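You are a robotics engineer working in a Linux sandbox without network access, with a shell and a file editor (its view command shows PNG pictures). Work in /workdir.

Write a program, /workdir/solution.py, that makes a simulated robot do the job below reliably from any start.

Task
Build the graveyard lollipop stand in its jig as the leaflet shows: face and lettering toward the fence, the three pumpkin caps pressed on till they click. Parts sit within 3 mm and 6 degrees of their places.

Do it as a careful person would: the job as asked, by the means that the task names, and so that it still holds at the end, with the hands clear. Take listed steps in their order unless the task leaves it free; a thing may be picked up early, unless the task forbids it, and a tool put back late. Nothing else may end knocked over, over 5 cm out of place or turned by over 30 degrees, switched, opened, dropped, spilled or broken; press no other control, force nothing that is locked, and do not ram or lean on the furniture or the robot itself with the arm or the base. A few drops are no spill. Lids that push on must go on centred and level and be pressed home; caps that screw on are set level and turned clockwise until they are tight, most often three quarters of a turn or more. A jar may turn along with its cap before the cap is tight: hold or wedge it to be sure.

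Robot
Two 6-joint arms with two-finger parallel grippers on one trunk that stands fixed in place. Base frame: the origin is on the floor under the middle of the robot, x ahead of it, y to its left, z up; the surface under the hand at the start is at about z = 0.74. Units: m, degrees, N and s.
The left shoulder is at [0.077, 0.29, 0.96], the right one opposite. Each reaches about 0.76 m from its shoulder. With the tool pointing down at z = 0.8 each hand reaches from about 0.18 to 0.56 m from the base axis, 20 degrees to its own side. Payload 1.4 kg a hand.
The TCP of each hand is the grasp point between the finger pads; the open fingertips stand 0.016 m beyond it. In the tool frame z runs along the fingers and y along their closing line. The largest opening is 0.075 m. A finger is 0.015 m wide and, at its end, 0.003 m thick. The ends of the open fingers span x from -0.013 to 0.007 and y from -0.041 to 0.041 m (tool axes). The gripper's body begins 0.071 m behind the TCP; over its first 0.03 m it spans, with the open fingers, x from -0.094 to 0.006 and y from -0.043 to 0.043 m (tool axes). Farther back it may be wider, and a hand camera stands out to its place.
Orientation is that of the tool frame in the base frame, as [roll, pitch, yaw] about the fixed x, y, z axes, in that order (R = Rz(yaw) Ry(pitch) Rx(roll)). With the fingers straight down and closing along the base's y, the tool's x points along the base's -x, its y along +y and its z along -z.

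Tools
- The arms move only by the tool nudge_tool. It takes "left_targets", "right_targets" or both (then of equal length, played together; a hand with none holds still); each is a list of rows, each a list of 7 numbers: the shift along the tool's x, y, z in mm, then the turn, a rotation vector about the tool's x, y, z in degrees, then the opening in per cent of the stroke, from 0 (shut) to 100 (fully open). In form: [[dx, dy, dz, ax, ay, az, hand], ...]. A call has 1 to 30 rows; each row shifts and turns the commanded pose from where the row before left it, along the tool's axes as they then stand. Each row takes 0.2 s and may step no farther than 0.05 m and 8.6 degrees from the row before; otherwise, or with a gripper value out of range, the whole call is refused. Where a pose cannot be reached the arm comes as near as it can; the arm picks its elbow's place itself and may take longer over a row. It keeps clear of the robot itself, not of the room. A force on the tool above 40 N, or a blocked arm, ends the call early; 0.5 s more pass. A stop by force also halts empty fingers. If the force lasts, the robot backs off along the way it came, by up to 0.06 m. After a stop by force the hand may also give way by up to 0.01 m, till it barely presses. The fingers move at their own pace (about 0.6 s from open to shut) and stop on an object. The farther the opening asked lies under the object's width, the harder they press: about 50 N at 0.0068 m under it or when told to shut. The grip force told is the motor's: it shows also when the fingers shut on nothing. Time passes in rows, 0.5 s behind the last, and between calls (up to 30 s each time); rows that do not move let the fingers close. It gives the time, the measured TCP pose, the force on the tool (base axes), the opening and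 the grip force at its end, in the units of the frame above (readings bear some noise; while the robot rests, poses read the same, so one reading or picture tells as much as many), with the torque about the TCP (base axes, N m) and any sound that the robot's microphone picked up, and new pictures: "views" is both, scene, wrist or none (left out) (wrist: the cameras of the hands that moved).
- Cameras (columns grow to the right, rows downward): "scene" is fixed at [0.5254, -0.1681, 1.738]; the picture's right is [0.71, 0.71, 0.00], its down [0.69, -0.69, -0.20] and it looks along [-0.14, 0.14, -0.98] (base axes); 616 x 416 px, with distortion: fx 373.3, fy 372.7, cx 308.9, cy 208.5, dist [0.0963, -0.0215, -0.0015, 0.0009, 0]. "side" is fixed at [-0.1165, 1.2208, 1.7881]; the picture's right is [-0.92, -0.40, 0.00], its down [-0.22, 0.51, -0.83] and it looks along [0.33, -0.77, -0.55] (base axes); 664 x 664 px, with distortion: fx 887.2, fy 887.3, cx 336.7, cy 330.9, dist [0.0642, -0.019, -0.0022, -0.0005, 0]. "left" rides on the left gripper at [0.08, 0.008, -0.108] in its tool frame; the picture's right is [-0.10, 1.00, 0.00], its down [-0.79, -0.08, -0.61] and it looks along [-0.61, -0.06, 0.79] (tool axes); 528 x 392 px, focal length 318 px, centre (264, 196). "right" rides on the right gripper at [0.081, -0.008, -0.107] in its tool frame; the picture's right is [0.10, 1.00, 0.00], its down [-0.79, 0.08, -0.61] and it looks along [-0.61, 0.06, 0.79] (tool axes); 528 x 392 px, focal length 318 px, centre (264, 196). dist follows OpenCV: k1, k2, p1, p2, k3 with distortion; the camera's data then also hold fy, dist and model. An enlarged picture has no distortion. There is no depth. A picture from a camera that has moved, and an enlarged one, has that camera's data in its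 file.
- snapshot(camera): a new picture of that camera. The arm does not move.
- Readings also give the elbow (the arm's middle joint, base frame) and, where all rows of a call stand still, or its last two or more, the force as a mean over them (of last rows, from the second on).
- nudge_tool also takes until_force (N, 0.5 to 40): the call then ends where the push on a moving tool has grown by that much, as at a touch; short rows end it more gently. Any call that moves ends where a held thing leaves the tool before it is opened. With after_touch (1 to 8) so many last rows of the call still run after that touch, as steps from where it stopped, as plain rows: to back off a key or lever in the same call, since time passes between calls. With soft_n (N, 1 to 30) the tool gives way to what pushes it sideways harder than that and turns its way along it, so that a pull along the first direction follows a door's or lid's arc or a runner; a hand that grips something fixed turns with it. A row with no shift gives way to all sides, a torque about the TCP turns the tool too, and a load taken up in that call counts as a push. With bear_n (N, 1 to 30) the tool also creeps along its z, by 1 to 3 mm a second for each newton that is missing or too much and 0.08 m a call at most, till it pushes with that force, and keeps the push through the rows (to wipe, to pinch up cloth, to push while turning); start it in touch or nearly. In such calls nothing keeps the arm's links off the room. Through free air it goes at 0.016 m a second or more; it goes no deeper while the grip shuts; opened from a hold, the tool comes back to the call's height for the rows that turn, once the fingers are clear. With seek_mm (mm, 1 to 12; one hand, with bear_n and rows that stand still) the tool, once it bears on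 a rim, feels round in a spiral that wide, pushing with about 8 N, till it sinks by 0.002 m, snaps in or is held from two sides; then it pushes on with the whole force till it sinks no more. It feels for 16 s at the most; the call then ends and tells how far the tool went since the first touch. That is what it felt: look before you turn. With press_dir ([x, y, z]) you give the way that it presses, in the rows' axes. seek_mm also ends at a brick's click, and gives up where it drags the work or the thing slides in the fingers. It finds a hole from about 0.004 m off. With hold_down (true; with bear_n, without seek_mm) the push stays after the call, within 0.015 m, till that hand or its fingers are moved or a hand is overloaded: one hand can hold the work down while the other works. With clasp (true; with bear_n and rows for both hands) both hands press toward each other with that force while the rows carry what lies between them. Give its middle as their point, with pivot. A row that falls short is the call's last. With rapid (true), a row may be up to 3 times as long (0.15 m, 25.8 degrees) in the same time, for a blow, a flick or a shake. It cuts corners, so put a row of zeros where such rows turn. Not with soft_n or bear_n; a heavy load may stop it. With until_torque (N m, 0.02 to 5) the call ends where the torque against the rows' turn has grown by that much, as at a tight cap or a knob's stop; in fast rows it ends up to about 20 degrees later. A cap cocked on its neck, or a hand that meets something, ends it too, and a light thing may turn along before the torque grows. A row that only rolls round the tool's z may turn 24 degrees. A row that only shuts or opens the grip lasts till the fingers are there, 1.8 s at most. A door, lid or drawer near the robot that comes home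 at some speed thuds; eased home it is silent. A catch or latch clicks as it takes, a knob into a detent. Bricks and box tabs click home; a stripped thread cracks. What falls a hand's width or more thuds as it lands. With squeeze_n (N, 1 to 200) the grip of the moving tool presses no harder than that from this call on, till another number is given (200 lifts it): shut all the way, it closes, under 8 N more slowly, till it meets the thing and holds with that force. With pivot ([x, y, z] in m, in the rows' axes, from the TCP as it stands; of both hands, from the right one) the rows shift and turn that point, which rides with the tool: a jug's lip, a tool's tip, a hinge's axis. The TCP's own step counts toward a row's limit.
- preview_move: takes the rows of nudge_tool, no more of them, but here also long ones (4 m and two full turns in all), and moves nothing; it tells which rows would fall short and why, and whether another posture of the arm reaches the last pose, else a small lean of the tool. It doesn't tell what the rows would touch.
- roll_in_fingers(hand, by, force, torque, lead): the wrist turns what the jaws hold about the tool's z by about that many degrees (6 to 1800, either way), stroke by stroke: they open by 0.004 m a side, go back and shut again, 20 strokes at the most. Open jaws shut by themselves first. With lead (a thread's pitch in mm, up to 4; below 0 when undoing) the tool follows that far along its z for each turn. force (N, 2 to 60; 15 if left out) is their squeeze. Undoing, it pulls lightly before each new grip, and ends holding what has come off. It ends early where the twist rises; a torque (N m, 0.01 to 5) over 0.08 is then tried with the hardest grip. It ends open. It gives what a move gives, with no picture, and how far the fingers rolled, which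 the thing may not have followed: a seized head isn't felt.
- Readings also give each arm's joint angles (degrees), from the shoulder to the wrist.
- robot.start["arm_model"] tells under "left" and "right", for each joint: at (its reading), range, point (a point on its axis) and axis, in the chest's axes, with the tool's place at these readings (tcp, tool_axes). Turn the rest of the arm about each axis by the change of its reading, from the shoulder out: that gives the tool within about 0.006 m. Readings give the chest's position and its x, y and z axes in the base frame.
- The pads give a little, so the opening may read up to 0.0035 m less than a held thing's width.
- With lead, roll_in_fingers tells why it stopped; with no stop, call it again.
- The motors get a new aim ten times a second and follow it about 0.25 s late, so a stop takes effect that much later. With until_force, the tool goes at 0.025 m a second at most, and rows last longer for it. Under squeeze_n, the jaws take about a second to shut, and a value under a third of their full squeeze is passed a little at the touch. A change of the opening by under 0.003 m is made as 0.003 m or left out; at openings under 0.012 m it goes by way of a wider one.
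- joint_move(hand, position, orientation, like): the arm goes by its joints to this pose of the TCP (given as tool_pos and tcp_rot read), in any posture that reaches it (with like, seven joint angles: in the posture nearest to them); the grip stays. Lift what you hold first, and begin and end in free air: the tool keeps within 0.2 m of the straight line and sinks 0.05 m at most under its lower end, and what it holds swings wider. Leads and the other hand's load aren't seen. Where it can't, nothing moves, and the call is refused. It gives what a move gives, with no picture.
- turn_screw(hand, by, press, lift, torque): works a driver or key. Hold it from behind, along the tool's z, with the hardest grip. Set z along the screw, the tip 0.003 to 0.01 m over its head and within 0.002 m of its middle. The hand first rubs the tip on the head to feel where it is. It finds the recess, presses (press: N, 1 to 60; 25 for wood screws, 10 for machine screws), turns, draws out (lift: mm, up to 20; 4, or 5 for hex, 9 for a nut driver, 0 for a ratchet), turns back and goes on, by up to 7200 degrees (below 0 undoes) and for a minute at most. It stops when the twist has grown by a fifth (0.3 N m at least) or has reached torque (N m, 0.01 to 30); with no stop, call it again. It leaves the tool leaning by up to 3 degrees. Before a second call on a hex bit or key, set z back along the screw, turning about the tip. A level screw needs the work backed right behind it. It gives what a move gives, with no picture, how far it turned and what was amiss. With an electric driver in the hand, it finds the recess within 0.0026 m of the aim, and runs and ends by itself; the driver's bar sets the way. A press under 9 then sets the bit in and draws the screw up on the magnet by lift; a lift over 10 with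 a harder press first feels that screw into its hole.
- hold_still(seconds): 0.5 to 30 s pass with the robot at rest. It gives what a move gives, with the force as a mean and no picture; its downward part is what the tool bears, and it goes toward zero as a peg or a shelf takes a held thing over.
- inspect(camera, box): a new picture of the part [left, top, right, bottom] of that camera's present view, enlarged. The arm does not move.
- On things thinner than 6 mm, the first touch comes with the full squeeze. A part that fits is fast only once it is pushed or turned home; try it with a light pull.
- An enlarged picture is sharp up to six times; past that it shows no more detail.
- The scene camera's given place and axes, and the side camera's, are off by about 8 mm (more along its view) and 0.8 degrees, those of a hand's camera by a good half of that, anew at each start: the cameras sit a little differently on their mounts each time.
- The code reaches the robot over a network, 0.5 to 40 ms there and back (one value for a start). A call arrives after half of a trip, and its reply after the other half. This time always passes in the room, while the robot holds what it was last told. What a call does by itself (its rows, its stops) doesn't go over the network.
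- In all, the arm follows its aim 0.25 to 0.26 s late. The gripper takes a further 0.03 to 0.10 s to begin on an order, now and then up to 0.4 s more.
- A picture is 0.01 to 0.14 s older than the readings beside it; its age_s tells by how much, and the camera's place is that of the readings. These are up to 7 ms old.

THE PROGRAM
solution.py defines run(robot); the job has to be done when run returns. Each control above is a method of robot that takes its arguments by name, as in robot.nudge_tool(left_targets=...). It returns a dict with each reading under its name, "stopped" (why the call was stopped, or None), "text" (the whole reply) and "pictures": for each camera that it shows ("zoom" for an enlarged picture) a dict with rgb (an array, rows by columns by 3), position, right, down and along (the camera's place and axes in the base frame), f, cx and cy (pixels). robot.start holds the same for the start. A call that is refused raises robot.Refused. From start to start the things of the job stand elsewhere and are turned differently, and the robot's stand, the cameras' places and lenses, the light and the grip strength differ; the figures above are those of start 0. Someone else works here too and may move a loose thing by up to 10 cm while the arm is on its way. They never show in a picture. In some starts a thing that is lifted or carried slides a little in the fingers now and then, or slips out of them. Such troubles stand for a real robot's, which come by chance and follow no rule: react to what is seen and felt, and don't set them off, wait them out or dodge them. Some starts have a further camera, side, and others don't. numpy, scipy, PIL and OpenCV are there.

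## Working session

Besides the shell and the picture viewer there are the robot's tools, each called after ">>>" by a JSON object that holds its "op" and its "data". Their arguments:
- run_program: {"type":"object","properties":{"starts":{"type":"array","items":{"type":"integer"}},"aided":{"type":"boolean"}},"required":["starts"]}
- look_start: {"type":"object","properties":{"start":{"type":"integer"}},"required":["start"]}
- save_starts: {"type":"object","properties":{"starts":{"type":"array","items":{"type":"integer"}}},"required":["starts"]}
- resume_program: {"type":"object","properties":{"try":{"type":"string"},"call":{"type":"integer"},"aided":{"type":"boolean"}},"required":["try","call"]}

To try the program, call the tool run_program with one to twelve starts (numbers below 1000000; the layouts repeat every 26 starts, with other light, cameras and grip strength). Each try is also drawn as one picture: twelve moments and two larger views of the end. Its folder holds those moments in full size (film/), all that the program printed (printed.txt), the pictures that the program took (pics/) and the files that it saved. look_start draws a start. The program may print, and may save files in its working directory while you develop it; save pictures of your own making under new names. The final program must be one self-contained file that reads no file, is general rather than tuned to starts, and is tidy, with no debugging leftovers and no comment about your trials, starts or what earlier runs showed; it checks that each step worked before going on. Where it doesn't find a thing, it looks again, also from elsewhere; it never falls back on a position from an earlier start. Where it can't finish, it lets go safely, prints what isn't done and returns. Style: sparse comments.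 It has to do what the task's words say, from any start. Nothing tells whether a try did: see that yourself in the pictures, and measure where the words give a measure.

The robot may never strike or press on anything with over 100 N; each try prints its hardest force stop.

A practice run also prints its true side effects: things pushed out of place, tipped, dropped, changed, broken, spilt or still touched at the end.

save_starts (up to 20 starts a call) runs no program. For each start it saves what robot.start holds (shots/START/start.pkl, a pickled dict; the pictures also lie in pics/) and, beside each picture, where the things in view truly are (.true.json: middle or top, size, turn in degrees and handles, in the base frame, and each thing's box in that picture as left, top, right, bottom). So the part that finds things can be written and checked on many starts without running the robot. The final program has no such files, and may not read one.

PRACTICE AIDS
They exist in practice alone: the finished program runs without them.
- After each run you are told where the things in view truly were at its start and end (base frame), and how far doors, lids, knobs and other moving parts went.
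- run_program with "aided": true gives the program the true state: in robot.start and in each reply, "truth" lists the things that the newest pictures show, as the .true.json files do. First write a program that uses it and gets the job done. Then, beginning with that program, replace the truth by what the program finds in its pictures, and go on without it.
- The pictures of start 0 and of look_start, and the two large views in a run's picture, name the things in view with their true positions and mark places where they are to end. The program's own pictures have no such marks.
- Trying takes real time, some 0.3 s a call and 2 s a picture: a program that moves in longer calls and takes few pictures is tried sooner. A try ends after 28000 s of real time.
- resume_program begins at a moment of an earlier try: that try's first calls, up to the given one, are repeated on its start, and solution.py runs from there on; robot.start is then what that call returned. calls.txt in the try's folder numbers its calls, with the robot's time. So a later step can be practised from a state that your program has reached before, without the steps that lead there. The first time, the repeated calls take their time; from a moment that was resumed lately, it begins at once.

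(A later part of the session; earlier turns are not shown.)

```bash
cd /workdir && cat src/70_plan.py src/80_job.py dev/aid.py dev/harness.py dev/e6.py
```

```text
# ------------------------------------------------------------------- grips

APPROACH = 0.045
PICK_PLAY, RELEASE_PLAY = 0.014, 0.008
ROUND = np.arange(0, 360, 15)


def flat(edges, faces):
    """Pinches across a flat part's edges (z, width, cost) and on its faces (y, z, cost)."""
    return ([((0, 0, z), rz(90), width, cost) for z, width, cost in edges]
            + [((0, side * y, z), rz(0), 9, cost) for y, z, cost in faces for side in {1, 1 - 2 * bool(y)}])


# Per kind: pinches (middle, frame whose x is the closing line, width, cost) and the turns that leave it the same.
PINCHES = {
    'pegged': (flat([(120, 58, 0.8), (121, 22, 0.6)], [(24, 108, 0.6), (33, 72, 0.6), (0, 35, 0)]), (0, 180)),
    'forked': (flat([(120, 58, 0.8), (120, 18, 0.6)], [(24, 108, 0.3), (33, 72, 0.3), (0, 125, 0.3), (9, 25, 0.3)]), (0, 180)),
    'ghost': (flat([(68, 36, 0.3)], [(0, 75, 0.1), (11, 15, 0.1)]), (0,)),
    'round': (flat([(24, 44, 0), (33, 44, 0.2)], [(0, 48, 0.1), (12, 25, 0.1)]), (0,)),
    'pointed': (flat([(25, 44, 0), (35, 44, 0.2)], [(0, 52, 0.1), (12, 25, 0.1)]), (0,)),
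    'cross': (flat([(64, 16, 0.3), (49, 44, 0.1), (26, 16, 0)], [(0, 62, 0.1), (14, 49, 0.1)]), (0,)),
    'post': ([((0, 0, 12), rz(0), 15, 0), ((0, 0, 33), rz(0), 8, 0.5), ((0, 0, -8), rz(0), 9.6, 0.7)], ROUND),
    'rail': ([((0, y, 4.5), rz(0), 20, abs(y) / 80) for y in (-75, -50, -25, 0, 25, 50, 75)], (0, 180)),
    'cap': ([((0, 0, 9), rz(0), 24, 0)], ROUND),
}
for colour in STICK_HOLES:
    PINCHES[colour] = ([((0, 0, 90), ry(lean), 26, 0.3 + lean / 100) for lean in (0, 25)]
                       + [((0, 0, z), rz(0), 4, 0.9 - z / 100) for z in (15, 30, 45, 57)], ROUND)


class Grips:
    """Ways to hold a kind of part: tool poses in its frame, with widths and costs."""

    def __init__(self, poses, widths, costs, turns):
        self.poses, self.widths, self.costs, self.turns = poses, widths, costs, rz(turns)

    def __getitem__(self, k):
        return Grips(self.poses[k], self.widths[k], self.costs[k], heading_of_each(self.turns))

    def tools(self, pose):
        """Tool poses by grip and turn."""
        return pose @ self.turns @ self.poses[:, None]


def heading_of_each(turns):
    return [heading(M) for M in turns]


@functools.lru_cache(None)
def grips_for(kind):
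    pinches, turns = PINCHES[kind]
    shape = SHAPES[kind]
    flip, about, depth = grid((0, 180) if len(turns) < 3 else (0,), np.arange(0, 360, 10), (2.0, 7.0, 11.0))
    poses = np.concatenate([frame(None, np.array(middle) * MM) @ axes @ rx(about) @ rz(flip - 90) @ shift(z=-depth * MM)
                            for middle, axes, _, _ in pinches])
    widths = np.repeat([pinch[2] * MM for pinch in pinches], len(depth))
    costs = np.concatenate([pinch[3] + 0.008 * (depth - 2) ** 2 for pinch in pinches])
    part = [Thing(kind, np.eye(4))]
    good = gap_to_things(hand_at(poses, widths), HAND[:, 3], part) > -0.8 * MM
    for back in (0, 0.012, 0.025, APPROACH):
        good &= gap_to_things(hand_at(poses @ shift(z=-back), widths + RELEASE_PLAY), HAND[:, 3], part) > 2.5 * MM
    return Grips(poses[good], widths[good], costs[good], turns)


def crowding(gap):
    return np.where(gap > 2.5 * MM, 1.5 * np.exp(-np.abs(gap - 2.5 * MM) / (4 * MM)), np.inf)


def reach_costs(arm, grips, pose, things, rise, play):
    """Cost of each grip and turn on a part at the pose, with the way in along the fingers and the way up."""
    tools = grips.tools(pose)
    size = tools.shape[:2]
    tools, widths = tools.reshape(-1, 4, 4), np.repeat(grips.widths, size[1])
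    alive = np.arange(len(tools))
    strain, gap = np.zeros(len(tools)), np.full(len(tools), FAR)
    stations = [(0, 0, play), (0, APPROACH, play), (0, 0.015, play), (0, 0.03, play)]
    stations += [(h, 0, 0) for h in np.linspace(rise, 0, int(rise / 0.02) + 1, endpoint=False)]
    postures = []
    for up, back, _ in stations:
        q = np.full((len(tools), 6), np.nan)
        q[alive] = inverse(arm.hand, shift(z=up) @ tools[alive] @ shift(z=-back))
        strain[alive] = np.maximum(strain[alive], arm.strain(q[alive]))
        alive = alive[np.isfinite(strain[alive])]
        postures.append(q)
    for q, (_, _, extra) in zip(postures, stations):
        X = arm_at(arm.hand, q[alive], np.minimum(widths[alive] + extra, WIDE))
        gap[alive] = np.minimum(gap[alive], gap_to_room(X, RADII, things))
        alive = alive[gap[alive] > 2.5 * MM]
    return (strain + crowding(gap)).reshape(size)


def hands_gap(first, first_width, second, second_width):
    """Gap between the hands as the second takes over from the first; tool poses in the part's frame."""
    back = shift(z=-np.array([0, 0.012, 0.025, APPROACH]))
    r = HAND[:, 3]
    return min(gap_to_spheres(hand_at(second @ back, min(second_width + PICK_PLAY, WIDE)), r, hand_at(first, first_width), r).min(),
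               gap_to_spheres(hand_at(first @ back, first_width + RELEASE_PLAY), r, hand_at(second, second_width), r).min())


class Planner:
    """Chooses how a part gets from where it is to its place: by one hand, or passed between them."""

    PASSING = 2.0

    def __init__(self, rig, part, target, rise):
        self.rig, self.part, self.target, self.rise = rig, part, target, rise
        self.grips = grips_for(part.kind)
        self.things = rig.loose(part)
        self.placing = {arm: self.place_costs(arm, self.grips).min(1) + 2 * self.grips.costs for arm in rig.arms}
        self.zones = {arm: self.zone(arm) for arm in rig.arms}

    def place_costs(self, arm, grips):
        return reach_costs(arm, grips, self.target, self.things, self.rise, RELEASE_PLAY)

    def zone(self, arm, count=6000):
        """Easy tool poses between the arms."""
        tools = tool_pose(SIDE[arm.hand] * RNG.uniform(-20, 130, count), RNG.uniform(-10, 110, count), RNG.uniform(-180, 180, count))
        tools[:, :3, 3] = RNG.uniform((0.28, -0.12, 0.88), (0.5, 0.12, 1.02), (count, 3))
        return tools[arm.strain(inverse(arm.hand, tools)) < 0.3]

    def meeting(self, giver, grip, width, new_grip, new_width):
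        """Cost of passing the part from one grip to another, and the giver's tool pose for it."""
        gap = hands_gap(grip, width, new_grip, new_width)
        if gap < HANDS_APART:
            return np.inf, None
        taker = self.rig.other(giver)
        gives = self.zones[giver]
        takes = gives @ inv(grip) @ new_grip
        cost = taker.strain(inverse(taker.hand, takes)) + 3 * (gives[:, 2, 3] - 0.88)
        for k in np.argsort(cost)[:8]:
            if cost[k] > 1.5:
                break
            back = shift(z=-np.array([0, APPROACH]))
            qg, qt = inverse(giver.hand, gives[k] @ back), inverse(taker.hand, takes[k] @ back)
            strain = giver.strain(qg).max() + taker.strain(qt).max()
            if strain < 1.5:
                G, T = arm_at(giver.hand, qg, width), arm_at(taker.hand, qt, WIDE)
                skin = apply(gives[k] @ inv(grip), SKINS[self.part.kind])[None]
                limbs = slice(len(HAND), None)
                room = min(gap_to_room(np.vstack([G, T]), RADII, self.things).min(),
                           gap_to_room(skin, np.zeros(skin.shape[1]), self.things)[0],
                           gap_to_spheres(G[:, limbs], RADII[limbs], T[0], RADII).min(),
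                           gap_to_spheres(T[:, limbs], RADII[limbs], G[0], RADII).min())
                if room > 0.02:
                    return self.PASSING + strain + 1.5 * np.exp(-(gap - HANDS_APART) / (6 * MM)), gives[k]
        return np.inf, None

    def passes(self, giver, grip, width, costs, bound, most=3, patience=150):
        """The best ways to pass the part into a grip of the other hand: (cost, grip, width, giver's pose)."""
        poses = self.grips.tools(np.eye(4))
        facing = poses[..., :3, 2] @ grip[:3, 2]
        spacing = norm(poses[..., :3, 3] - grip[:3, 3], axis=-1)
        guess = costs[:, None] + 0.7 * (facing + 0.4) ** 2 + np.exp(-spacing / 0.03) + RNG.uniform(0, 0.5, facing.shape)
        found = []
        for flat_index in np.argsort(guess, axis=None)[:patience]:
            k, turn = np.unravel_index(flat_index, guess.shape)
            if not costs[k] + self.PASSING < bound:
                continue
            cost, pose = self.meeting(giver, grip, width, poses[k, turn], self.grips.widths[k])
            if np.isfinite(cost):
                found.append((cost + costs[k], poses[k, turn], self.grips.widths[k], pose))
                if len(found) == most:
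                    break
        return sorted(found, key=lambda way: way[0])

    def onward(self, arm, grip, width, bound=np.inf, twice=True):
        """The cheapest pass on the way to the place for a hand with this grip, or None."""
        other = self.rig.other(arm)
        ways = self.passes(arm, grip, width, self.placing[other], bound)
        bound = min([bound] + [way[0] for way in ways])
        rest = self.placing[arm].min() + self.PASSING
        if twice and rest + self.PASSING < bound:
            for cost, between_grip, between_width, pose in self.passes(arm, grip, width, self.grips.costs, bound - rest, 6, 300):
                then = self.passes(other, between_grip, between_width, self.placing[arm], bound - cost, 2, 80)
                if then:
                    ways.append((cost + then[0][0], between_grip, between_width, pose))
        return min(ways, key=lambda way: way[0], default=None)

    def pick(self, lift, spurned=()):
        """The best first grip: (cost, arm, tool pose in the part's frame, width), or None."""
        grips, best = self.grips, (np.inf,)
        starts = []
        for arm in self.rig.arms:
            costs = reach_costs(arm, grips, self.part.pose, self.things, lift, PICK_PLAY) + grips.costs[:, None]
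            poses = grips.tools(np.eye(4))
            for failed_arm, failed in spurned:
                costs += 2.0 * (failed_arm is arm) * (angle(poses[..., :3, 2], failed[:3, 2]) < 15)
            turn, cost = costs.argmin(1), costs.min(1)
            k = (cost + self.placing[arm]).argmin()
            if cost[k] + self.placing[arm][k] < best[0]:
                best = cost[k] + self.placing[arm][k], arm, poses[k, turn[k]], grips.widths[k]
            starts += [(cost[k], arm, poses[k, turn[k]], grips.widths[k]) for k in np.flatnonzero(np.isfinite(cost))]
        starts.sort(key=lambda start: start[0])
        for twice in (False, True):
            tried = []
            for cost, arm, grip, width in starts:
                like = sum(a is arm and norm(twist(inv(g) @ grip) * (20, 20, 20, 1, 1, 1)) < 0.45 for a, g in tried)
                if like or len(tried) > (3 if twice else 10) or cost + self.PASSING > best[0]:
                    continue
                tried.append((arm, grip))
                way = self.onward(arm, grip, width, best[0] - cost, twice)
                if way and cost + way[0] < best[0]:
                    best = cost + way[0], arm, grip, width
        return best if np.isfinite(best[0]) else None


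HANDS_APART = 0.008


# --------------------------------------------------------------------- job

SQUEEZE = 40


class Job:
    def __init__(self, rig):
        self.rig = rig

    # Seeing

    def views_of(self, arm, X, most=4.0):
        """The hand camera's picture, and an enlarged one of the points X."""
        view = self.rig.look(arm)
        close = self.rig.enlarge(arm.hand, view, X, most)
        return [view, close] if close else [view]

    def surround(self, part, pose=None, pad=0.012):
        low, high = part.shape.low - pad, part.shape.high + pad
        return apply(part.pose if pose is None else pose, list(itertools.product(*zip(low, high))))

    def vantage(self, arm, X, distances, unlike=(), but=(), elevation=45):
        """A posture whose camera sees the points X well, from another side than the directions unlike."""
        rig, middle = self.rig, X.mean(0)
        q = rig.vantages(arm, middle, distances, 2500, (-25, 75))
        lenses = (forward(arm.hand, q) @ arm.lens)[:, :3, 3]
        rays = unit(lenses - middle)
        cost = (arm.strain(q) + ((angle(rays, UP) - 90 + elevation) / 30) ** 2 + 5 * norm(lenses - middle, axis=1)
                + 0.7 * norm((q - arm.q) * LEVER, axis=1))
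        for ray in unlike:
            cost += 3 * (rays @ unit(ray)) ** 4
        order = np.argsort(cost)[:400]
        order = order[rig.clearance(arm, q[order], WIDE, apart=0.025) > 0.015][:120]
        other = rig.other(arm)
        spheres = arm_at(other.hand, other.q, other.width)
        blockers = [(thing.shape, thing.pose) for thing in rig.things if thing not in but]
        for k in order:
            cost[k] += 6 * (shaded(lenses[k], X, spheres, RADII) | hidden(lenses[k], X, blockers)).mean()
        if not len(order):
            raise Trouble('no place to look from')
        return q[order[cost[order].argmin()]]

    def fit(self, part, guess, views, least=0.5):
        """Sets the part's pose from the views; tells whether they show it there."""
        fit = Fit(part.shape, guess, views, self.rig.blockers(part))
        if fit.support < least or fit.points < 25:
            return None
        part.pose = fit.pose
        for arm in self.rig.arms:
            if arm.held is part:
                arm.grip = inv(arm.pose) @ part.pose
        return fit

    def resting(self, part, mm, turn):
        middle = frame(None, apply(part.pose, part.shape.middle))
        return Guess(part.pose, (mm, mm, 2.5), (1.5, 1.5, turn), middle)

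    # Taking

    def pick(self, arm, part, grip, width, lift):
        rig = self.rig
        rig.set_opening(arm, WIDE)
        skin = apply(part.pose, SKINS[part.kind][::4])
        standoff = part.pose @ grip @ shift(z=-APPROACH)
        rig.move(arm, self.vantage(arm, skin, (0.2, 0.3), [(standoff @ arm.lens)[:3, 3] - skin.mean(0)], [part]))
        views = self.views_of(arm, self.surround(part))
        if not self.fit(part, self.resting(part, 6, 4), views):
            raise Trouble(f'the {part.kind} is not where it was')
        first_eye = views[0].eye

        standoff = part.pose @ grip @ shift(z=-APPROACH)
        q = inverse(arm.hand, standoff)
        narrow = min(width + PICK_PLAY, WIDE)
        if rig.clearance(arm, q[None], WIDE, apart=-1)[0] < 0.006:
            rig.set_opening(arm, narrow)
        rig.move(arm, q)
        rig.settle(arm, standoff, 2 * MM)
        near = self.views_of(arm, self.surround(part, pad=0.006))
        near[0].eye.guess = Guess(near[0].eye.pose)
        if not self.fit(part, self.resting(part, 2.5, 2), views + near):
            raise Trouble(f'the {part.kind} is not where it was')
        self.close_in(arm, part, grip, width)
        self.take(arm, part, width)
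        rig.line(arm, shift(z=lift) @ arm.pose, 0.006)

    def close_in(self, arm, part, grip, width):
        rig = self.rig
        rig.set_opening(arm, width + PICK_PLAY)
        tool = part.pose @ grip
        for back, within in ((APPROACH, 1.5), (0.015, 1.0), (0, 0.7)):
            rig.settle(arm, tool @ shift(z=-back), within * MM)

    def take(self, arm, part, width):
        self.rig.set_opening(arm, 0, squeeze_n=SQUEEZE)
        self.rig.note(self.rig.robot.hold_still(seconds=0.5))
        if not width - 0.0045 < arm.width < width + 0.003:
            raise Trouble(f'no proper hold of the {part.kind}')
        arm.held, arm.grip = part, inv(arm.pose) @ part.pose

    def let_go(self, arm):
        rig = self.rig
        rig.set_opening(arm, arm.width + RELEASE_PLAY + 0.002)
        arm.held = None
        rig.line(arm, arm.pose @ shift(z=-APPROACH))

    def in_hand(self, arm, mm=1.5, degrees=3.0):
        return Guess(arm.held.pose, mm, (degrees / 2, degrees, degrees / 2), arm.pose)

    # Placing

    def base_views(self, arm, X):
        views = self.views_of(arm, X)
        rig = self.rig
        sight(views[0].eye, rig.base.shape, rig.base.pose, views, rig.blockers(rig.base))
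        return views


import pickle as _pk, os as _os
KIND={'pegged tree half':'pegged','forked tree half':'forked','round gravestone':'round','cross gravestone':'cross','pointed gravestone':'pointed','plywood ghost':'ghost','fence post':'post','fence rail':'rail','pumpkin cap':'cap','yellow ball lollipop':'yellow','purple ball lollipop':'purple','red ball lollipop':'red'}
def truepose(t):
    k=KIND[t['name']]; R=rz(t['yaw']+90) if t['tilt']==0 else rz(t['yaw'])@rx(t['tilt'])
    return k,frame(None,t['centre'])@R@frame(None,-SHAPES[k].middle)
def aided_rig(robot,start,calrun):
    rig=Rig(robot); Y=_pk.load(open('/workdir/dev/layouts.pkl','rb'))[start]
    rig.z,rig.first_base,_=_pk.load(open(f'/workdir/runs/{calrun}/cal.pkl','rb'))
    rig.root=np.eye(len(rig.z))*0.02
    base=rig.unknowns(rig.z,rig.arms[0])[0]
    for a,b in zip(rig.arms,([0.873,1.054,1.045],[0.765,0.907,0.836])): a.errors=rig.unknowns(rig.z,a)[1]; a.balance=np.array(b)
    rig.base=Thing('base',base); rig.things+=[rig.base]+surroundings(base)
    D=base@inv(shift(*Y['base'][:2,3],BASE_Z))
    parts=[Thing(k,D@M) for k,M in map(truepose,Y['truth'])]; rig.things+=parts; P={p.kind:p for p in parts}
    rig.things.append(fixture(P['pegged'].pose,(-172,104),(-72,72),(-20,0)))
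    caps=[p for p in parts if p.kind=='cap']; rig.things.append(fixture(caps[1].pose,(-92,92),(-132,20),(-20,0)))
    for y in (-75,75): rig.things.append(fixture(P['rail'].pose,(-19,19),(y-5,y+5),(-12,0)))
    rig.things.append(Thing('leaflet',base@shift(0.185,0.05,-0.026)@ry(28),LEAFLET))
    return rig,parts
def mmdeg(M): return twist(M)*np.repeat([1000,57.3],3)
_Fit=Fit; _nfit=[0]
def overlay(view,shape,pose,blockers):
    im=np.ascontiguousarray((255*(view.raw[:,:,::-1]/255)**0.7).astype(np.uint8))
    o=Outline(shape,pose,view,blockers,200)
    for uv,k in zip(o.uv,o.kind): cv2.circle(im,(int((uv[0]-.5)*16),int((uv[1]-.5)*16)),10,[(255,255,0),(255,0,255),(0,255,255)][k],-1,cv2.LINE_AA,4)
    return im
class Fit(_Fit):
    def __init__(s,shape,guess,views,blockers=(),start=None):
        _Fit.__init__(s,shape,guess,views,blockers,start); _nfit[0]+=1
        kind=[k for k,v in SHAPES.items() if v is shape]+['?']
        if kind[0]!='base' or s.support<0.8:
            print(f'    fit {_nfit[0]} {kind[0]} sup {s.support:.2f} n {s.points} z {s.z.round(1)} sd {s.guess.spread(s.pose[:3,3])*1000:.2f}')
            cv2.imwrite(f'fit_{_nfit[0]:03d}_{kind[0]}.jpg',np.hstack([overlay(v,shape,v.eye.pose@inv(p)@s.pose,blockers)[:392,:528] for v in views for p in [s.eyes[v.eye]]]))
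def show_round(job,arm,tag):
    rig=job.rig; o=rig.other(arm); part=arm.held; out=[]; rays=[]
    X=apply(part.pose,SKINS[part.kind][::4])
    for el in (15,15,25):
        rig.move(o,job.vantage(o,X,(0.17,0.24),rays,[part],el)); v=job.views_of(o,job.surround(part,pad=0.006),5)
        rays.append(v[0].eye.pose[:3,3]-X.mean(0)); out+=[(x.picture,x.eye.pose,x.eye.balance) for x in v[-1:]]
    _pk.dump((part.kind,part.pose,arm.pose,arm.width,out),open(f'show_{tag}.pkl','wb'))
import pickle as _pk, time as _tm, traceback as _tb
class Logged:
    def __init__(s,robot):
        s._r=robot; s.start=robot.start; s.Refused=robot.Refused; s.n=0; s.f=open('log.pkl','wb'); s.t0=_tm.time(); s.wait=0; s.put('start',{},robot.start)
    def put(s,name,kw,r):
        r=dict(r)
        if r.get('pictures'): r['pictures']={k:dict(p,rgb=cv2.imencode('.png',p['rgb'],[cv2.IMWRITE_PNG_COMPRESSION,1])[1]) for k,p in r['pictures'].items()}
        _pk.dump((name,kw,r),s.f); s.f.flush()
    def __getattr__(s,name):
        def call(**kw):
            t=_tm.time(); r=getattr(s._r,name)(**kw); s.wait+=_tm.time()-t; s.n+=1; s.put(name,kw,r); s.last=r; return r
        return call
_run=run
def run(robot):
    np.set_printoptions(precision=3,suppress=True,linewidth=200)
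    L=Logged(robot)
    try: _run(L)
    except Exception: print(_tb.format_exc())
    print('calls',L.n,'real',round(_tm.time()-L.t0),'in calls',round(L.wait))
def run(robot):
    rig,parts=aided_rig(robot,0,'012_start0'); job=Job(rig)
    for a in rig.arms: rig.park(a)
    kind,at,rise=[s for s in steps() if s[0]=='round'][0]; part=next(p for p in parts if p.kind==kind); target=rig.base.pose@at
    P=Planner(rig,part,target,rise+0.008); c,arm,g,w=P.pick(0.022); o=rig.other(arm)
    job.pick(arm,part,g,w,0.022); print('picked',arm.hand,arm.width,robot.last['text'][:900])
    job.fit(part,job.in_hand(arm),job.views_of(arm,job.surround(part))); print('grip change',mmdeg(g@arm.grip))
    hover=shift(z=rise+0.005)@target
    rig.move(arm,inverse(arm.hand,shift(z=0.02)@hover@inv(arm.grip))); rig.settle(arm,hover@inv(arm.grip))
    X=apply(target,np.array(block((-8,8),(-16,16),(0.5,22)))*MM)
    rig.move(o,job.vantage(o,X,(0.18,0.32),[(arm.pose@arm.lens)[:3,3]-X.mean(0)],[part]))
    def measure(tag,ref):
        before=part.pose
        v=job.base_views(arm,X)+job.base_views(o,X)
        job.fit(part,job.in_hand(arm,1.5,1.5),v); tip=shift(z=-rise)
        print(tag,'pred',mmdeg(inv(ref@tip)@before@tip),'meas',mmdeg(inv(ref@tip)@part.pose@tip),'F',arm.force)
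    for i in range(3):
        measure('hover',hover); rig.settle(arm,hover@inv(arm.grip),0.3*MM,4)
    measure('hover',hover); print('CALL',robot.n)
    def state(tag): print(tag,mmdeg(inv(target)@part.pose),'aim-read',mmdeg(inv(arm.reading)@arm.aim)[:3],'F',arm.force,robot.last['stopped'],[l for l in robot.last['text'].split('\n') if 'ound' in l or 'sank' in l])
    for h in (18,16,14,12,9,6,3,1,0,-1,-3):
        rig.line(arm,shift(z=h*MM)@target@inv(arm.grip),0.002,keep=h<1); state(h)
    measure('seated',target)
    rig.line(arm,hover@inv(arm.grip),0.004); state('out'); measure('hover',hover)
    off=hover@shift(x=0.002); rig.settle(arm,off@inv(arm.grip),0.3*MM,4); state('off')
    for h in (17,16,15,14,13,12,11,10):
        rig.line(arm,shift(z=h*MM)@target@shift(x=0.002)@inv(arm.grip),0.002,keep=True); state(h)
    measure('touch',target)
    rig.line(arm,off@inv(arm.grip),0.004); rig.settle(arm,shift(z=-0.004)@off@inv(arm.grip),0.3*MM,3); state('back')
    r=rig.send(arm,np.array([arm.aim]*2),bear_n=8,seek_mm=4,press_dir=[float(v) for v in -arm.reading[2,:3]]); print(r['text'][:700],r['clock']); state('seek')
    measure('after seek',target)
    job.let_go(arm); job.fit(part,job.resting(part,1,1),job.base_views(arm,X)+job.base_views(o,X)); print('final',mmdeg(inv(target)@part.pose))
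    print([t for t in robot.snapshot(camera='scene').get('truth',[]) if 'round' in t['name']])
```

```bash
cd /workdir && cat dev/lib.py dev/t9.py dev/e5.py; ls runs runs/013*; ls shots/0 shots/0/pics
```

```text
import glob as _g, pickle, json, sys, time
from scipy.optimize import least_squares
for _f in sorted(_g.glob('/workdir/src/[0-9]*.py')): exec(compile(open(_f).read(),_f,'exec'))
def campose(p): return frame(Rotation.from_matrix(np.array([p['right'],p['down'],p['along']]).T).as_matrix(),p['position'])
def loadpic(path):
    p=json.load(open(path+'.json')); p['rgb']=cv2.imread(path+'.png')[:,:,::-1].copy(); return p
def draw(view,items,blockers=(),sc=1):
    im=np.ascontiguousarray((255*(view.raw[:,:,::-1]/255)**0.7).astype(np.uint8))
    if sc!=1: im=cv2.resize(im,None,fx=sc,fy=sc,interpolation=cv2.INTER_CUBIC)
    for shape,pose in items:
        o=Outline(shape,pose,view,[b for b in blockers if b[1] is not pose],200)
        for uv,k in zip(o.uv,o.kind): cv2.circle(im,(int((uv[0]*sc-.5)*16),int((uv[1]*sc-.5)*16)),10,[(255,255,0),(255,0,255),(0,255,255)][k],-1,cv2.LINE_AA,4)
    return im
def sheet(I,n,path='/tmp/m0.png',maxw=1600):
    H=max(i.shape[0] for i in I); W=max(i.shape[1] for i in I)
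    I=[cv2.copyMakeBorder(i,0,H-i.shape[0],0,W-i.shape[1],cv2.BORDER_CONSTANT) for i in I]
    while len(I)%n: I.append(I[0]*0)
    M=np.vstack([np.hstack(I[k:k+n]) for k in range(0,len(I),n)])
    if M.shape[1]>maxw: M=cv2.resize(M,None,fx=maxw/M.shape[1],fy=maxw/M.shape[1],interpolation=cv2.INTER_AREA)
    cv2.imwrite(path,M)
np.set_printoptions(precision=3,suppress=True,linewidth=200)
def rect(view,F,ax,rng,sc=5,lev=0,step=10,gamma=0.55):
    (a0,a1),(b0,b1)=rng; sa,sb=np.sign(a1-a0),np.sign(b1-b0)
    a,b=np.meshgrid(np.arange(a0,a1,sa/sc),np.arange(b0,b1,sb/sc))
    X=np.full(a.shape+(3,),lev,float); X[...,ax[0]]=a; X[...,ax[1]]=b
    U=(view.project(apply(F,X.reshape(-1,3)*MM)).reshape(a.shape+(2,))-0.5).astype(np.float32)
    im=cv2.remap(view.raw[:,:,::-1].copy(),U[...,0],U[...,1],cv2.INTER_CUBIC)
    im=(255*(im/255)**gamma).astype(np.uint8); o=im.copy()
    for x in range(-400,400,step):
        if min(a0,a1)<=x<=max(a0,a1):
            u=int(round(abs(x-a0)*sc)); cv2.line(o,(u,0),(u,2000),(255,255,0),1); cv2.putText(im,str(x),(u+1,10),0,0.35,(255,255,255),1)
        if min(b0,b1)<=x<=max(b0,b1):
            v=int(round(abs(x-b0)*sc)); cv2.line(o,(0,v),(2000,v),(255,255,0),1); cv2.putText(im,str(x),(0,v-1),0,0.35,(255,255,255),1)
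    return cv2.addWeighted(im,0.78,o,0.22,0)
KIND={'pegged tree half':'pegged','forked tree half':'forked','round gravestone':'round','cross gravestone':'cross','pointed gravestone':'pointed','plywood ghost':'ghost','fence post':'post','fence rail':'rail','pumpkin cap':'cap','yellow ball lollipop':'yellow','purple ball lollipop':'purple','red ball lollipop':'red'}
def truepose(t):
    k=KIND[t['name']]; R=rz(t['yaw']+90) if t['tilt']==0 else rz(t['yaw'])@rx(t['tilt'])
    return k,frame(None,t['centre'])@R@frame(None,-SHAPES[k].middle)
class Fake:
    class Refused(Exception): pass
    def __init__(s,start=0):
        S=pickle.load(open(f'/workdir/shots/{start}/start.pkl','rb')); s.S=S; s.n=0; s.rows=0
        s.M={h:frame(Rotation.from_euler('xyz',S[h+'_tcp_rot'],degrees=True).as_matrix(),S[h+'_tool_pos']) for h in SIDE}; s.w={h:0.075 for h in SIDE}; s.block={h:0 for h in SIDE}
        s.start=s.reply()
    def reply(s):
        r=dict(stopped=None,text='',clock=s.rows*0.2+s.n*0.5,pictures={})
        for h,M in s.M.items():
            r.update({h+'_tool_pos':M[:3,3].copy(),h+'_tcp_rot':Rotation.from_matrix(M[:3,:3]).as_euler('xyz',degrees=True),h+'_joint angles':np.insert(inverse(h,M),2,0),h+'_grip_width':max(s.w[h],s.block[h]),h+'_ft_force':np.zeros(3)})
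        return r
    def nudge_tool(s,**k):
        s.n+=1
        for h in SIDE:
            rows=k.get(h+'_targets',[]); assert len(rows)<=30
            for row in rows:
                row=np.array(row); assert np.isfinite(row).all() and norm(row[:3])<=50 and norm(row[3:6])<=8.6 and 0<=row[6]<=100,row
                s.M[h]=s.M[h]@motion(row[:6]*np.repeat([MM,DEG],3)); s.w[h]=row[6]*0.00075; s.rows+=1
        return s.reply()
    def snapshot(s,camera):
        r=s.reply(); r['pictures']=s.S['pictures']; return r
def furnish(rig,base,truth):
    rig.first_base=base; rig.base=Thing('base',base); rig.things+=[rig.base]+surroundings(base)
    parts=[Thing(*truepose(t)) for t in truth]; rig.things+=parts; P={p.kind:p for p in parts}
    rig.things.append(fixture(P['pegged'].pose,(-172,104),(-72,72),(-20,0)))
    caps=[p for p in parts if p.kind=='cap']; rig.things.append(fixture(caps[1].pose,(-92,92),(-132,20),(-20,0)))
    for y in (-75,75): rig.things.append(fixture(P['rail'].pose,(-19,19),(y-5,y+5),(-12,0)))
    return parts
from lib import *
Y=pickle.load(open('layouts.pkl','rb'))
LEAF={0:(.185,0),1:(.175,0),2:(.16,0),3:(.14,1),4:(.175,-3),5:(.18,2),6:(.175,0),7:(.175,0),8:(.18,0),9:(.165,-5),10:(.165,0),11:(.18,0),12:(.135,-11),13:(.185,0),14:(.17,2),15:(.185,0)}
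def desc(arm,pose,g):
    M=pose@g; return f"{arm.hand[0]} tilt{angle(M[:3,2],-UP):.0f} at{(apply(g,[0,0,0.007])*1000).round().astype(int)}".replace('  ',' ')
for s in map(int,sys.argv[1:]):
    rig=Rig(Fake(s)); y=Y[s]; base=shift(*y['base'][:2,3],BASE_Z); parts=furnish(rig,base,y['truth'])
    rig.things.append(Thing('leaflet',base@shift(LEAF[s][0],0.05,-0.026)@rz(LEAF[s][1])@ry(28),LEAFLET))
    print('start',s,base[:2,3])
    for kind,at,rise in steps():
        part=next(p for p in parts if p.kind==kind and not p.placed); t=time.time()
        P=Planner(rig,part,base@at,rise+0.008); r=P.pick(0.022)
        out=f"{kind:8s} place l {P.placing[rig.arms[0]].min():.1f} r {P.placing[rig.arms[1]].min():.1f} "
        if r:
            c,arm,g,w=r; out+=f"cost {c:.1f} w{w*1000:.0f} "+desc(arm,part.pose,g)
            for _ in range(3):
                d=P.place_costs(arm,Grips(g[None],np.array([w]),0,PINCHES[kind][1])).min()
                way=P.onward(arm,g,w,d+0.5)
                if way is None or way[0]>d: out+=f" direct {d:.1f}"; break
                arm,g,w=rig.other(arm),way[1],way[2]; out+=f" -> w{w*1000:.0f} "+desc(arm,base@at,g)
        else: out+='NONE'
        print(out,f"({time.time()-t:.1f}s)")
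        part.pose=base@at; part.placed=True
def run(robot):
    rig = Rig(robot)
    slab = fixture(np.eye(4), (170, 1000), (-700, 700), (700, 890))
    rig.things.append(slab)
    for arm in rig.arms: rig.park(arm)
    pic = straightened(robot.snapshot(camera='scene')['pictures']['scene'])
    rig.first_base, bal = find_base(pic)
    rig.base = Thing('base', rig.first_base); rig.things.append(rig.base)
    rig.things.append(fixture(rig.first_base, (130, 500), (-400, 700), (0, 400)))
    rig.things.append(fixture(rig.first_base, (-500, 500), (-500, -400), (0, 900)))
    rig.things.remove(slab); rig.things.append(fixture(rig.first_base, (-330, 500), (-500, 700), (-30, 45))); rig.things.append(fixture(rig.first_base, (-250, 150), (-500, -140), (-30, 130)))
    for arm in rig.arms:
        calibrate(rig, arm, 14); rig.park(arm)
    print(rig.base.pose[:3,3], heading(rig.base.pose))
    sd = np.sqrt((rig.root**2).sum(1))
    for arm in rig.arms:
        u=np.r_[[1]*12,[1000]*3,[57.3]*3]
        print(arm.hand, (arm.errors*u).round(2), arm.balance); print('   sd', (rig.unknowns(sd,arm)[1]*u).round(2))
    print([round(float(norm(w@twist(b@rig.camera_on_base(rig.z,a,r)))),1) for a,r,b,w in rig.sightings])
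    _pk.dump((rig.z,rig.first_base,[(a.hand,r,b,w) for a,r,b,w in rig.sightings]),open('cal.pkl','wb'))
    v=View(pic,Eye(Guess(camera_pose(pic))))
    for x in (0.28,0.62):
        for y in (-0.3,0,0.3):
            rig.enlarge('scene',v,np.array([[x-.14,y-.14,.74],[x+.14,y+.14,.74],[x-.14,y+.14,.74],[x+.14,y-.14,.74]]))
runs:
002_start0
004_start3
005_start3
006_start0
007_start0
008_start0
009_start0
010_start0
010_start10
010_start4
011_start0
011_start10
011_start4
012_start0
013_start0

runs/013_start0:
calls.txt
film
film.png
fit_001_round.jpg
fit_002_round.jpg
fit_003_round.jpg
fit_006_round.jpg
fit_009_round.jpg
fit_012_round.jpg
fit_015_round.jpg
fit_016_base.jpg
fit_018_round.jpg
fit_019_base.jpg
fit_021_round.jpg
fit_024_round.jpg
fit_025_base.jpg
fit_027_round.jpg
fit_028_base.jpg
fit_029_base.jpg
fit_030_round.jpg
log.pkl
pics
printed.txt
solution.py
shots/0:
pics
start.pkl

shots/0/pics:
000_left.json
000_left.png
000_left.true.json
000_right.json
000_right.png
000_right.true.json
000_scene.json
000_scene.png
000_scene.true.json
000_side.json
000_side.png
000_side.true.json
```

View /workdir/start0/pics/000_scene.png

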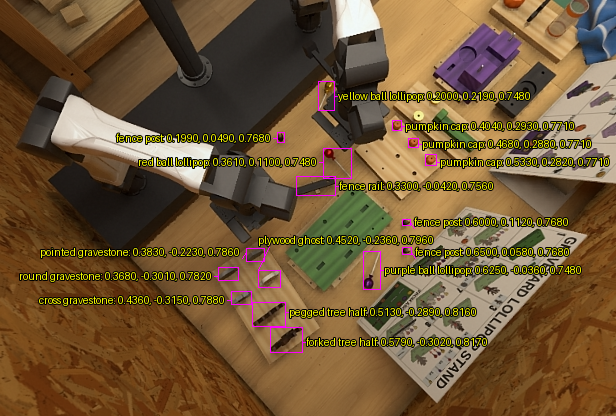

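View /workdir/start0/pics/000_side.png

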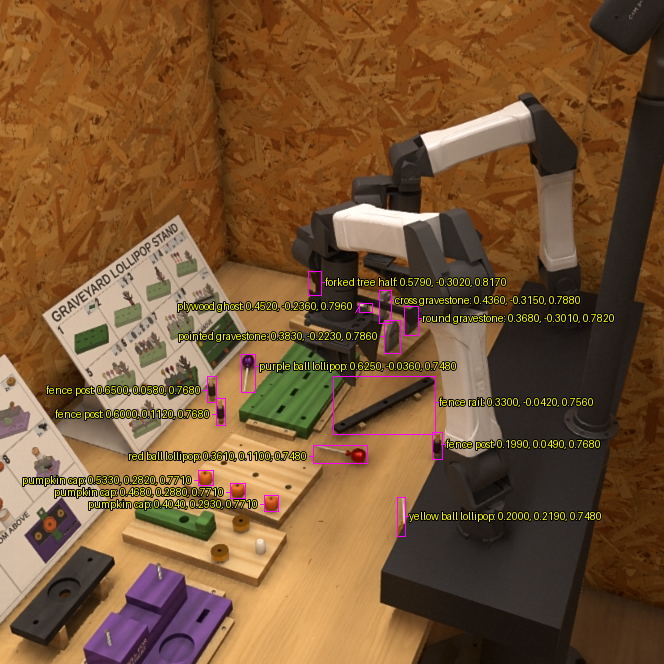

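```bash
cd /workdir && cut -c1-260 runs/013_start0/printed.txt | grep -v "^    fit" | head -90
```

```text
picked right 0.0426 clock: 32.1
left_tool_pos: [0.2316, 0.3069, 1.0389]
left_tcp_rot: [-177.7, 16.3, -171.7]
left_ft_force: [-0.2, -0.4, -0.5]
left_mean force: [0.08, -0.43, 0.32]
left_ft_torque: [-0.01, 0.03, 0.04]
left_grip_width: 0.075
left_grasp_force: 0.1
left_joint angles: [-4.4, -25.2, 0.0, 109.8, 79.0, 88.7, 3.7]
left_elbow: [-0.0321, 0.293, 1.1992]
right_tool_pos: [0.3679, -0.3025, 0.8023]
right_tcp_rot: [-176.0, 39.3, 174.3]
right_ft_force: [0.4, -0.7, -0.4]
right_mean force: [-0.11, 0.01, -1.93]
right_ft_torque: [0.0, -0.03, -0.01]
right_grip_width: 0.0426
right_grasp_force: 37.8
right_joint angles: [3.9, 6.0, 0.0, 152.6, -16.9, 100.1, 7.5]
right_elbow: [0.1067, -0.297, 1.2229]
right joints allow a turn about the tool's z of: [110.0, -130.0]
chest position: [-0.0, -0.0001, 0.9599]
chest axes: [[1.0, 0.0, 0.0], [0.0, 1.0, 0.0], [0.0, 0.0, 1.0]]
grip change [-1.286  0.564  0.182 -0.088 -0.03  -0.216]
hover pred [ 0.316 -0.516 -1.543 -0.142 -0.274 -0.009] meas [-1.008 -1.828 -4.621 -0.342 -0.325  0.062] F [ 0.3  1.1 -0.2]
hover pred [ 1.077  0.988  3.207  0.087  0.111 -0.25 ] meas [-0.077  1.96   2.956  0.161  0.627  0.278] F [ 0.8 -0.8  0.8]
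hover pred [-0.062 -0.323  0.919 -0.024  0.014  0.081] meas [ 0.352 -0.547  0.366 -0.125 -0.675  0.188] F [-0.1 -0.6  0.1]
hover pred [-0.025 -0.685 -0.533 -0.252  0.023 -0.274] meas [ 0.838 -0.713  0.234 -0.159 -0.705 -0.142] F [-0.5 -1.   0.4]
CALL 66
18 [ 0.272  0.065 17.651 -0.124 -0.102 -0.075] aim-read [0. 0. 0.] F [-1.1 -1.   0.1] None []
16 [-0.152  0.359 16.176  0.095  0.112  0.115] aim-read [0. 0. 0.] F [-1.7 -1.3  0.3] None []
14 [ 0.283  0.726 15.189  0.256  0.023  0.142] aim-read [0. 0. 0.] F [ 0.7  0.1 -0.2] None []
12 [ 0.665 -0.265 12.374  0.114 -0.186  0.015] aim-read [0. 0. 0.] F [-1.2 -1.1  0. ] None []
9 [ 0.319  0.194  9.57   0.029 -0.09  -0.049] aim-read [0. 0. 0.] F [-0.6 -0.5 -0.4] None []
6 [ 0.306  0.38   6.673  0.029 -0.089 -0.049] aim-read [0. 0. 0.] F [-0.3 -0.2 -0.6] None []
3 [ 0.241 -0.417  2.267 -0.134  0.001 -0.075] aim-read [0. 0. 0.] F [-0.5 -0.4  0.3] None []
1 [-0.058 -0.116  2.166 -0.134  0.001 -0.075] aim-read [0. 0. 0.] F [-0.5  0.   0.8] None []
0 [ 0.037  0.177  0.168 -0.134  0.002 -0.075] aim-read [ 0.144 -0.222  0.128] F [-0.1 -0.6  1.8] None []
-1 [ 0.138  0.178  0.269 -0.134  0.002 -0.075] aim-read [ 0.909 -0.165  0.924] F [-0.4  0.4  0.7] None []
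-3 [ 0.136  0.076  0.069 -0.134  0.002 -0.075] aim-read [2.027 0.025 2.329] F [-0.6 -1.1  1.7] None []
seated pred [ 0.135  0.041  0.069 -0.134  0.002 -0.075] meas [ 0.256 -0.098  0.566 -0.084  0.581 -0.362] F [-0.3 -0.7  2.4]
out [-0.051  0.136 11.983  0.324  0.304 -0.043] aim-read [0. 0. 0.] F [ 1.   1.  -0.7] None []
hover pred [-0.131  0.22  -8.017  0.324  0.304 -0.043] meas [ 0.195  0.028 -8.691 -0.054  0.98  -0.167] F [ 1.7  1.4 -0.5]
off [ 1.804 -0.064 20.998 -0.052 -0.126 -0.036] aim-read [0. 0. 0.] F [ 0.1 -1.5 -0.9] None []
17 [ 2.865  0.767 19.732  0.265 -0.307  0.325] aim-read [ 2.346 -0.518  1.58 ] F [-0.6 -1.1  0. ] None []
16 [ 3.221  0.971 19.732  0.272 -0.406  0.225] aim-read [ 3.234 -0.667  2.143] F [ 0.2 -0.5  0.1] None []
15 [ 3.312  1.103 19.339  0.347 -0.401  0.29 ] aim-read [ 3.702 -0.741  2.535] F [ 0.2 -0.1  0.2] None []
14 [ 3.612  1.3   18.241  0.347 -0.401  0.29 ] aim-read [ 3.872 -0.924  2.266] F [-0.5 -1.  -0.9] None []
13 [ 3.857  1.736 17.647  0.429 -0.495  0.255] aim-read [ 4.306 -1.304  2.432] F [-1.1 -0.4 -0.9] None []
12 [ 3.62   1.119 15.73   0.181 -0.211  0.26 ] aim-read [ 3.605 -0.816  1.845] F [-0.1  0.4 -0.1] None []
11 [ 3.619  1.118 15.53   0.181 -0.211  0.26 ] aim-read [ 4.12  -0.783  2.458] F [-0.8 -0.4 -0.1] None []
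10 [ 3.767  1.317 15.331  0.188 -0.311  0.26 ] aim-read [ 4.728 -0.946  2.996] F [ 0.   0.4 -0.3] None []
touch pred [ 3.848  1.367 15.332  0.188 -0.311  0.26 ] meas [ 3.527  2.19  15.783  0.519 -0.727  0.43 ] F [-1.1  0.2  0.3]
back [ 1.591 -1.224 14.335  0.081  0.048 -0.193] aim-read [0. 0. 0.] F [-1.1 -0.8 -0.6] None []
clock: 137.3
left_tool_pos: [0.4356, 0.2159, 0.8877]
left_tcp_rot: [142.4, 37.7, 73.3]
left_ft_force: [0.1, -0.3, -0.4]
left_mean force: [-0.28, 0.04, 0.13]
left_ft_torque: [0.04, 0.04, 0.04]
left_grip_width: 0.075
left_grasp_force: 0.0
left_joint angles: [2.2, 4.6, 0.0, 134.3, 4.3, 51.5, -78.0]
left_elbow: [0.101, 0.2981, 1.223]
right_tool_pos: [0.5033, 0.0632, 0.794]
right_tcp_rot: [-178.3, 41.4, -175.5]
right_ft_force: [-7.6, -1.4, 9.8]
right_mean force: [-4.82, -1.05, 8.37]
right_ft_torque: [-0.21, 0.11, -0.01]
right_grip_width: 0.0426
right_grasp_force: 37.4
right_joint angles: [44.7, 56.8, 0.0, 69.0, 21.3, 116.7, 32.8]
right_elbow: [0.2311, -0.131, 1.1049]
right joints allow a turn abo 137.3
seek [ 2.748 -0.783 -1.223  1.26  -1.674  1.02 ] aim-read [0. 0. 0.] F [-7.6 -1.4  9.8] None []
after seek pred [ 3.183 -0.449 -1.213  1.26  -1.674  1.02 ] meas [ 0.335  0.385 -0.352  0.733  0.224  1.355] F [-6.6 -1.6  9.2]
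final [ 4.164 -0.858 -0.118  3.294 -0.964  0.669]
[{'name': 'round gravestone', 'centre': [0.497, 0.061, 0.792], 'size': [0.044, 0.009, 0.075], 'yaw': -90.0, 'tilt': 5, 'foot_top_z': [0.753, 0.831]}]
calls 128 real 126 in calls 113
```

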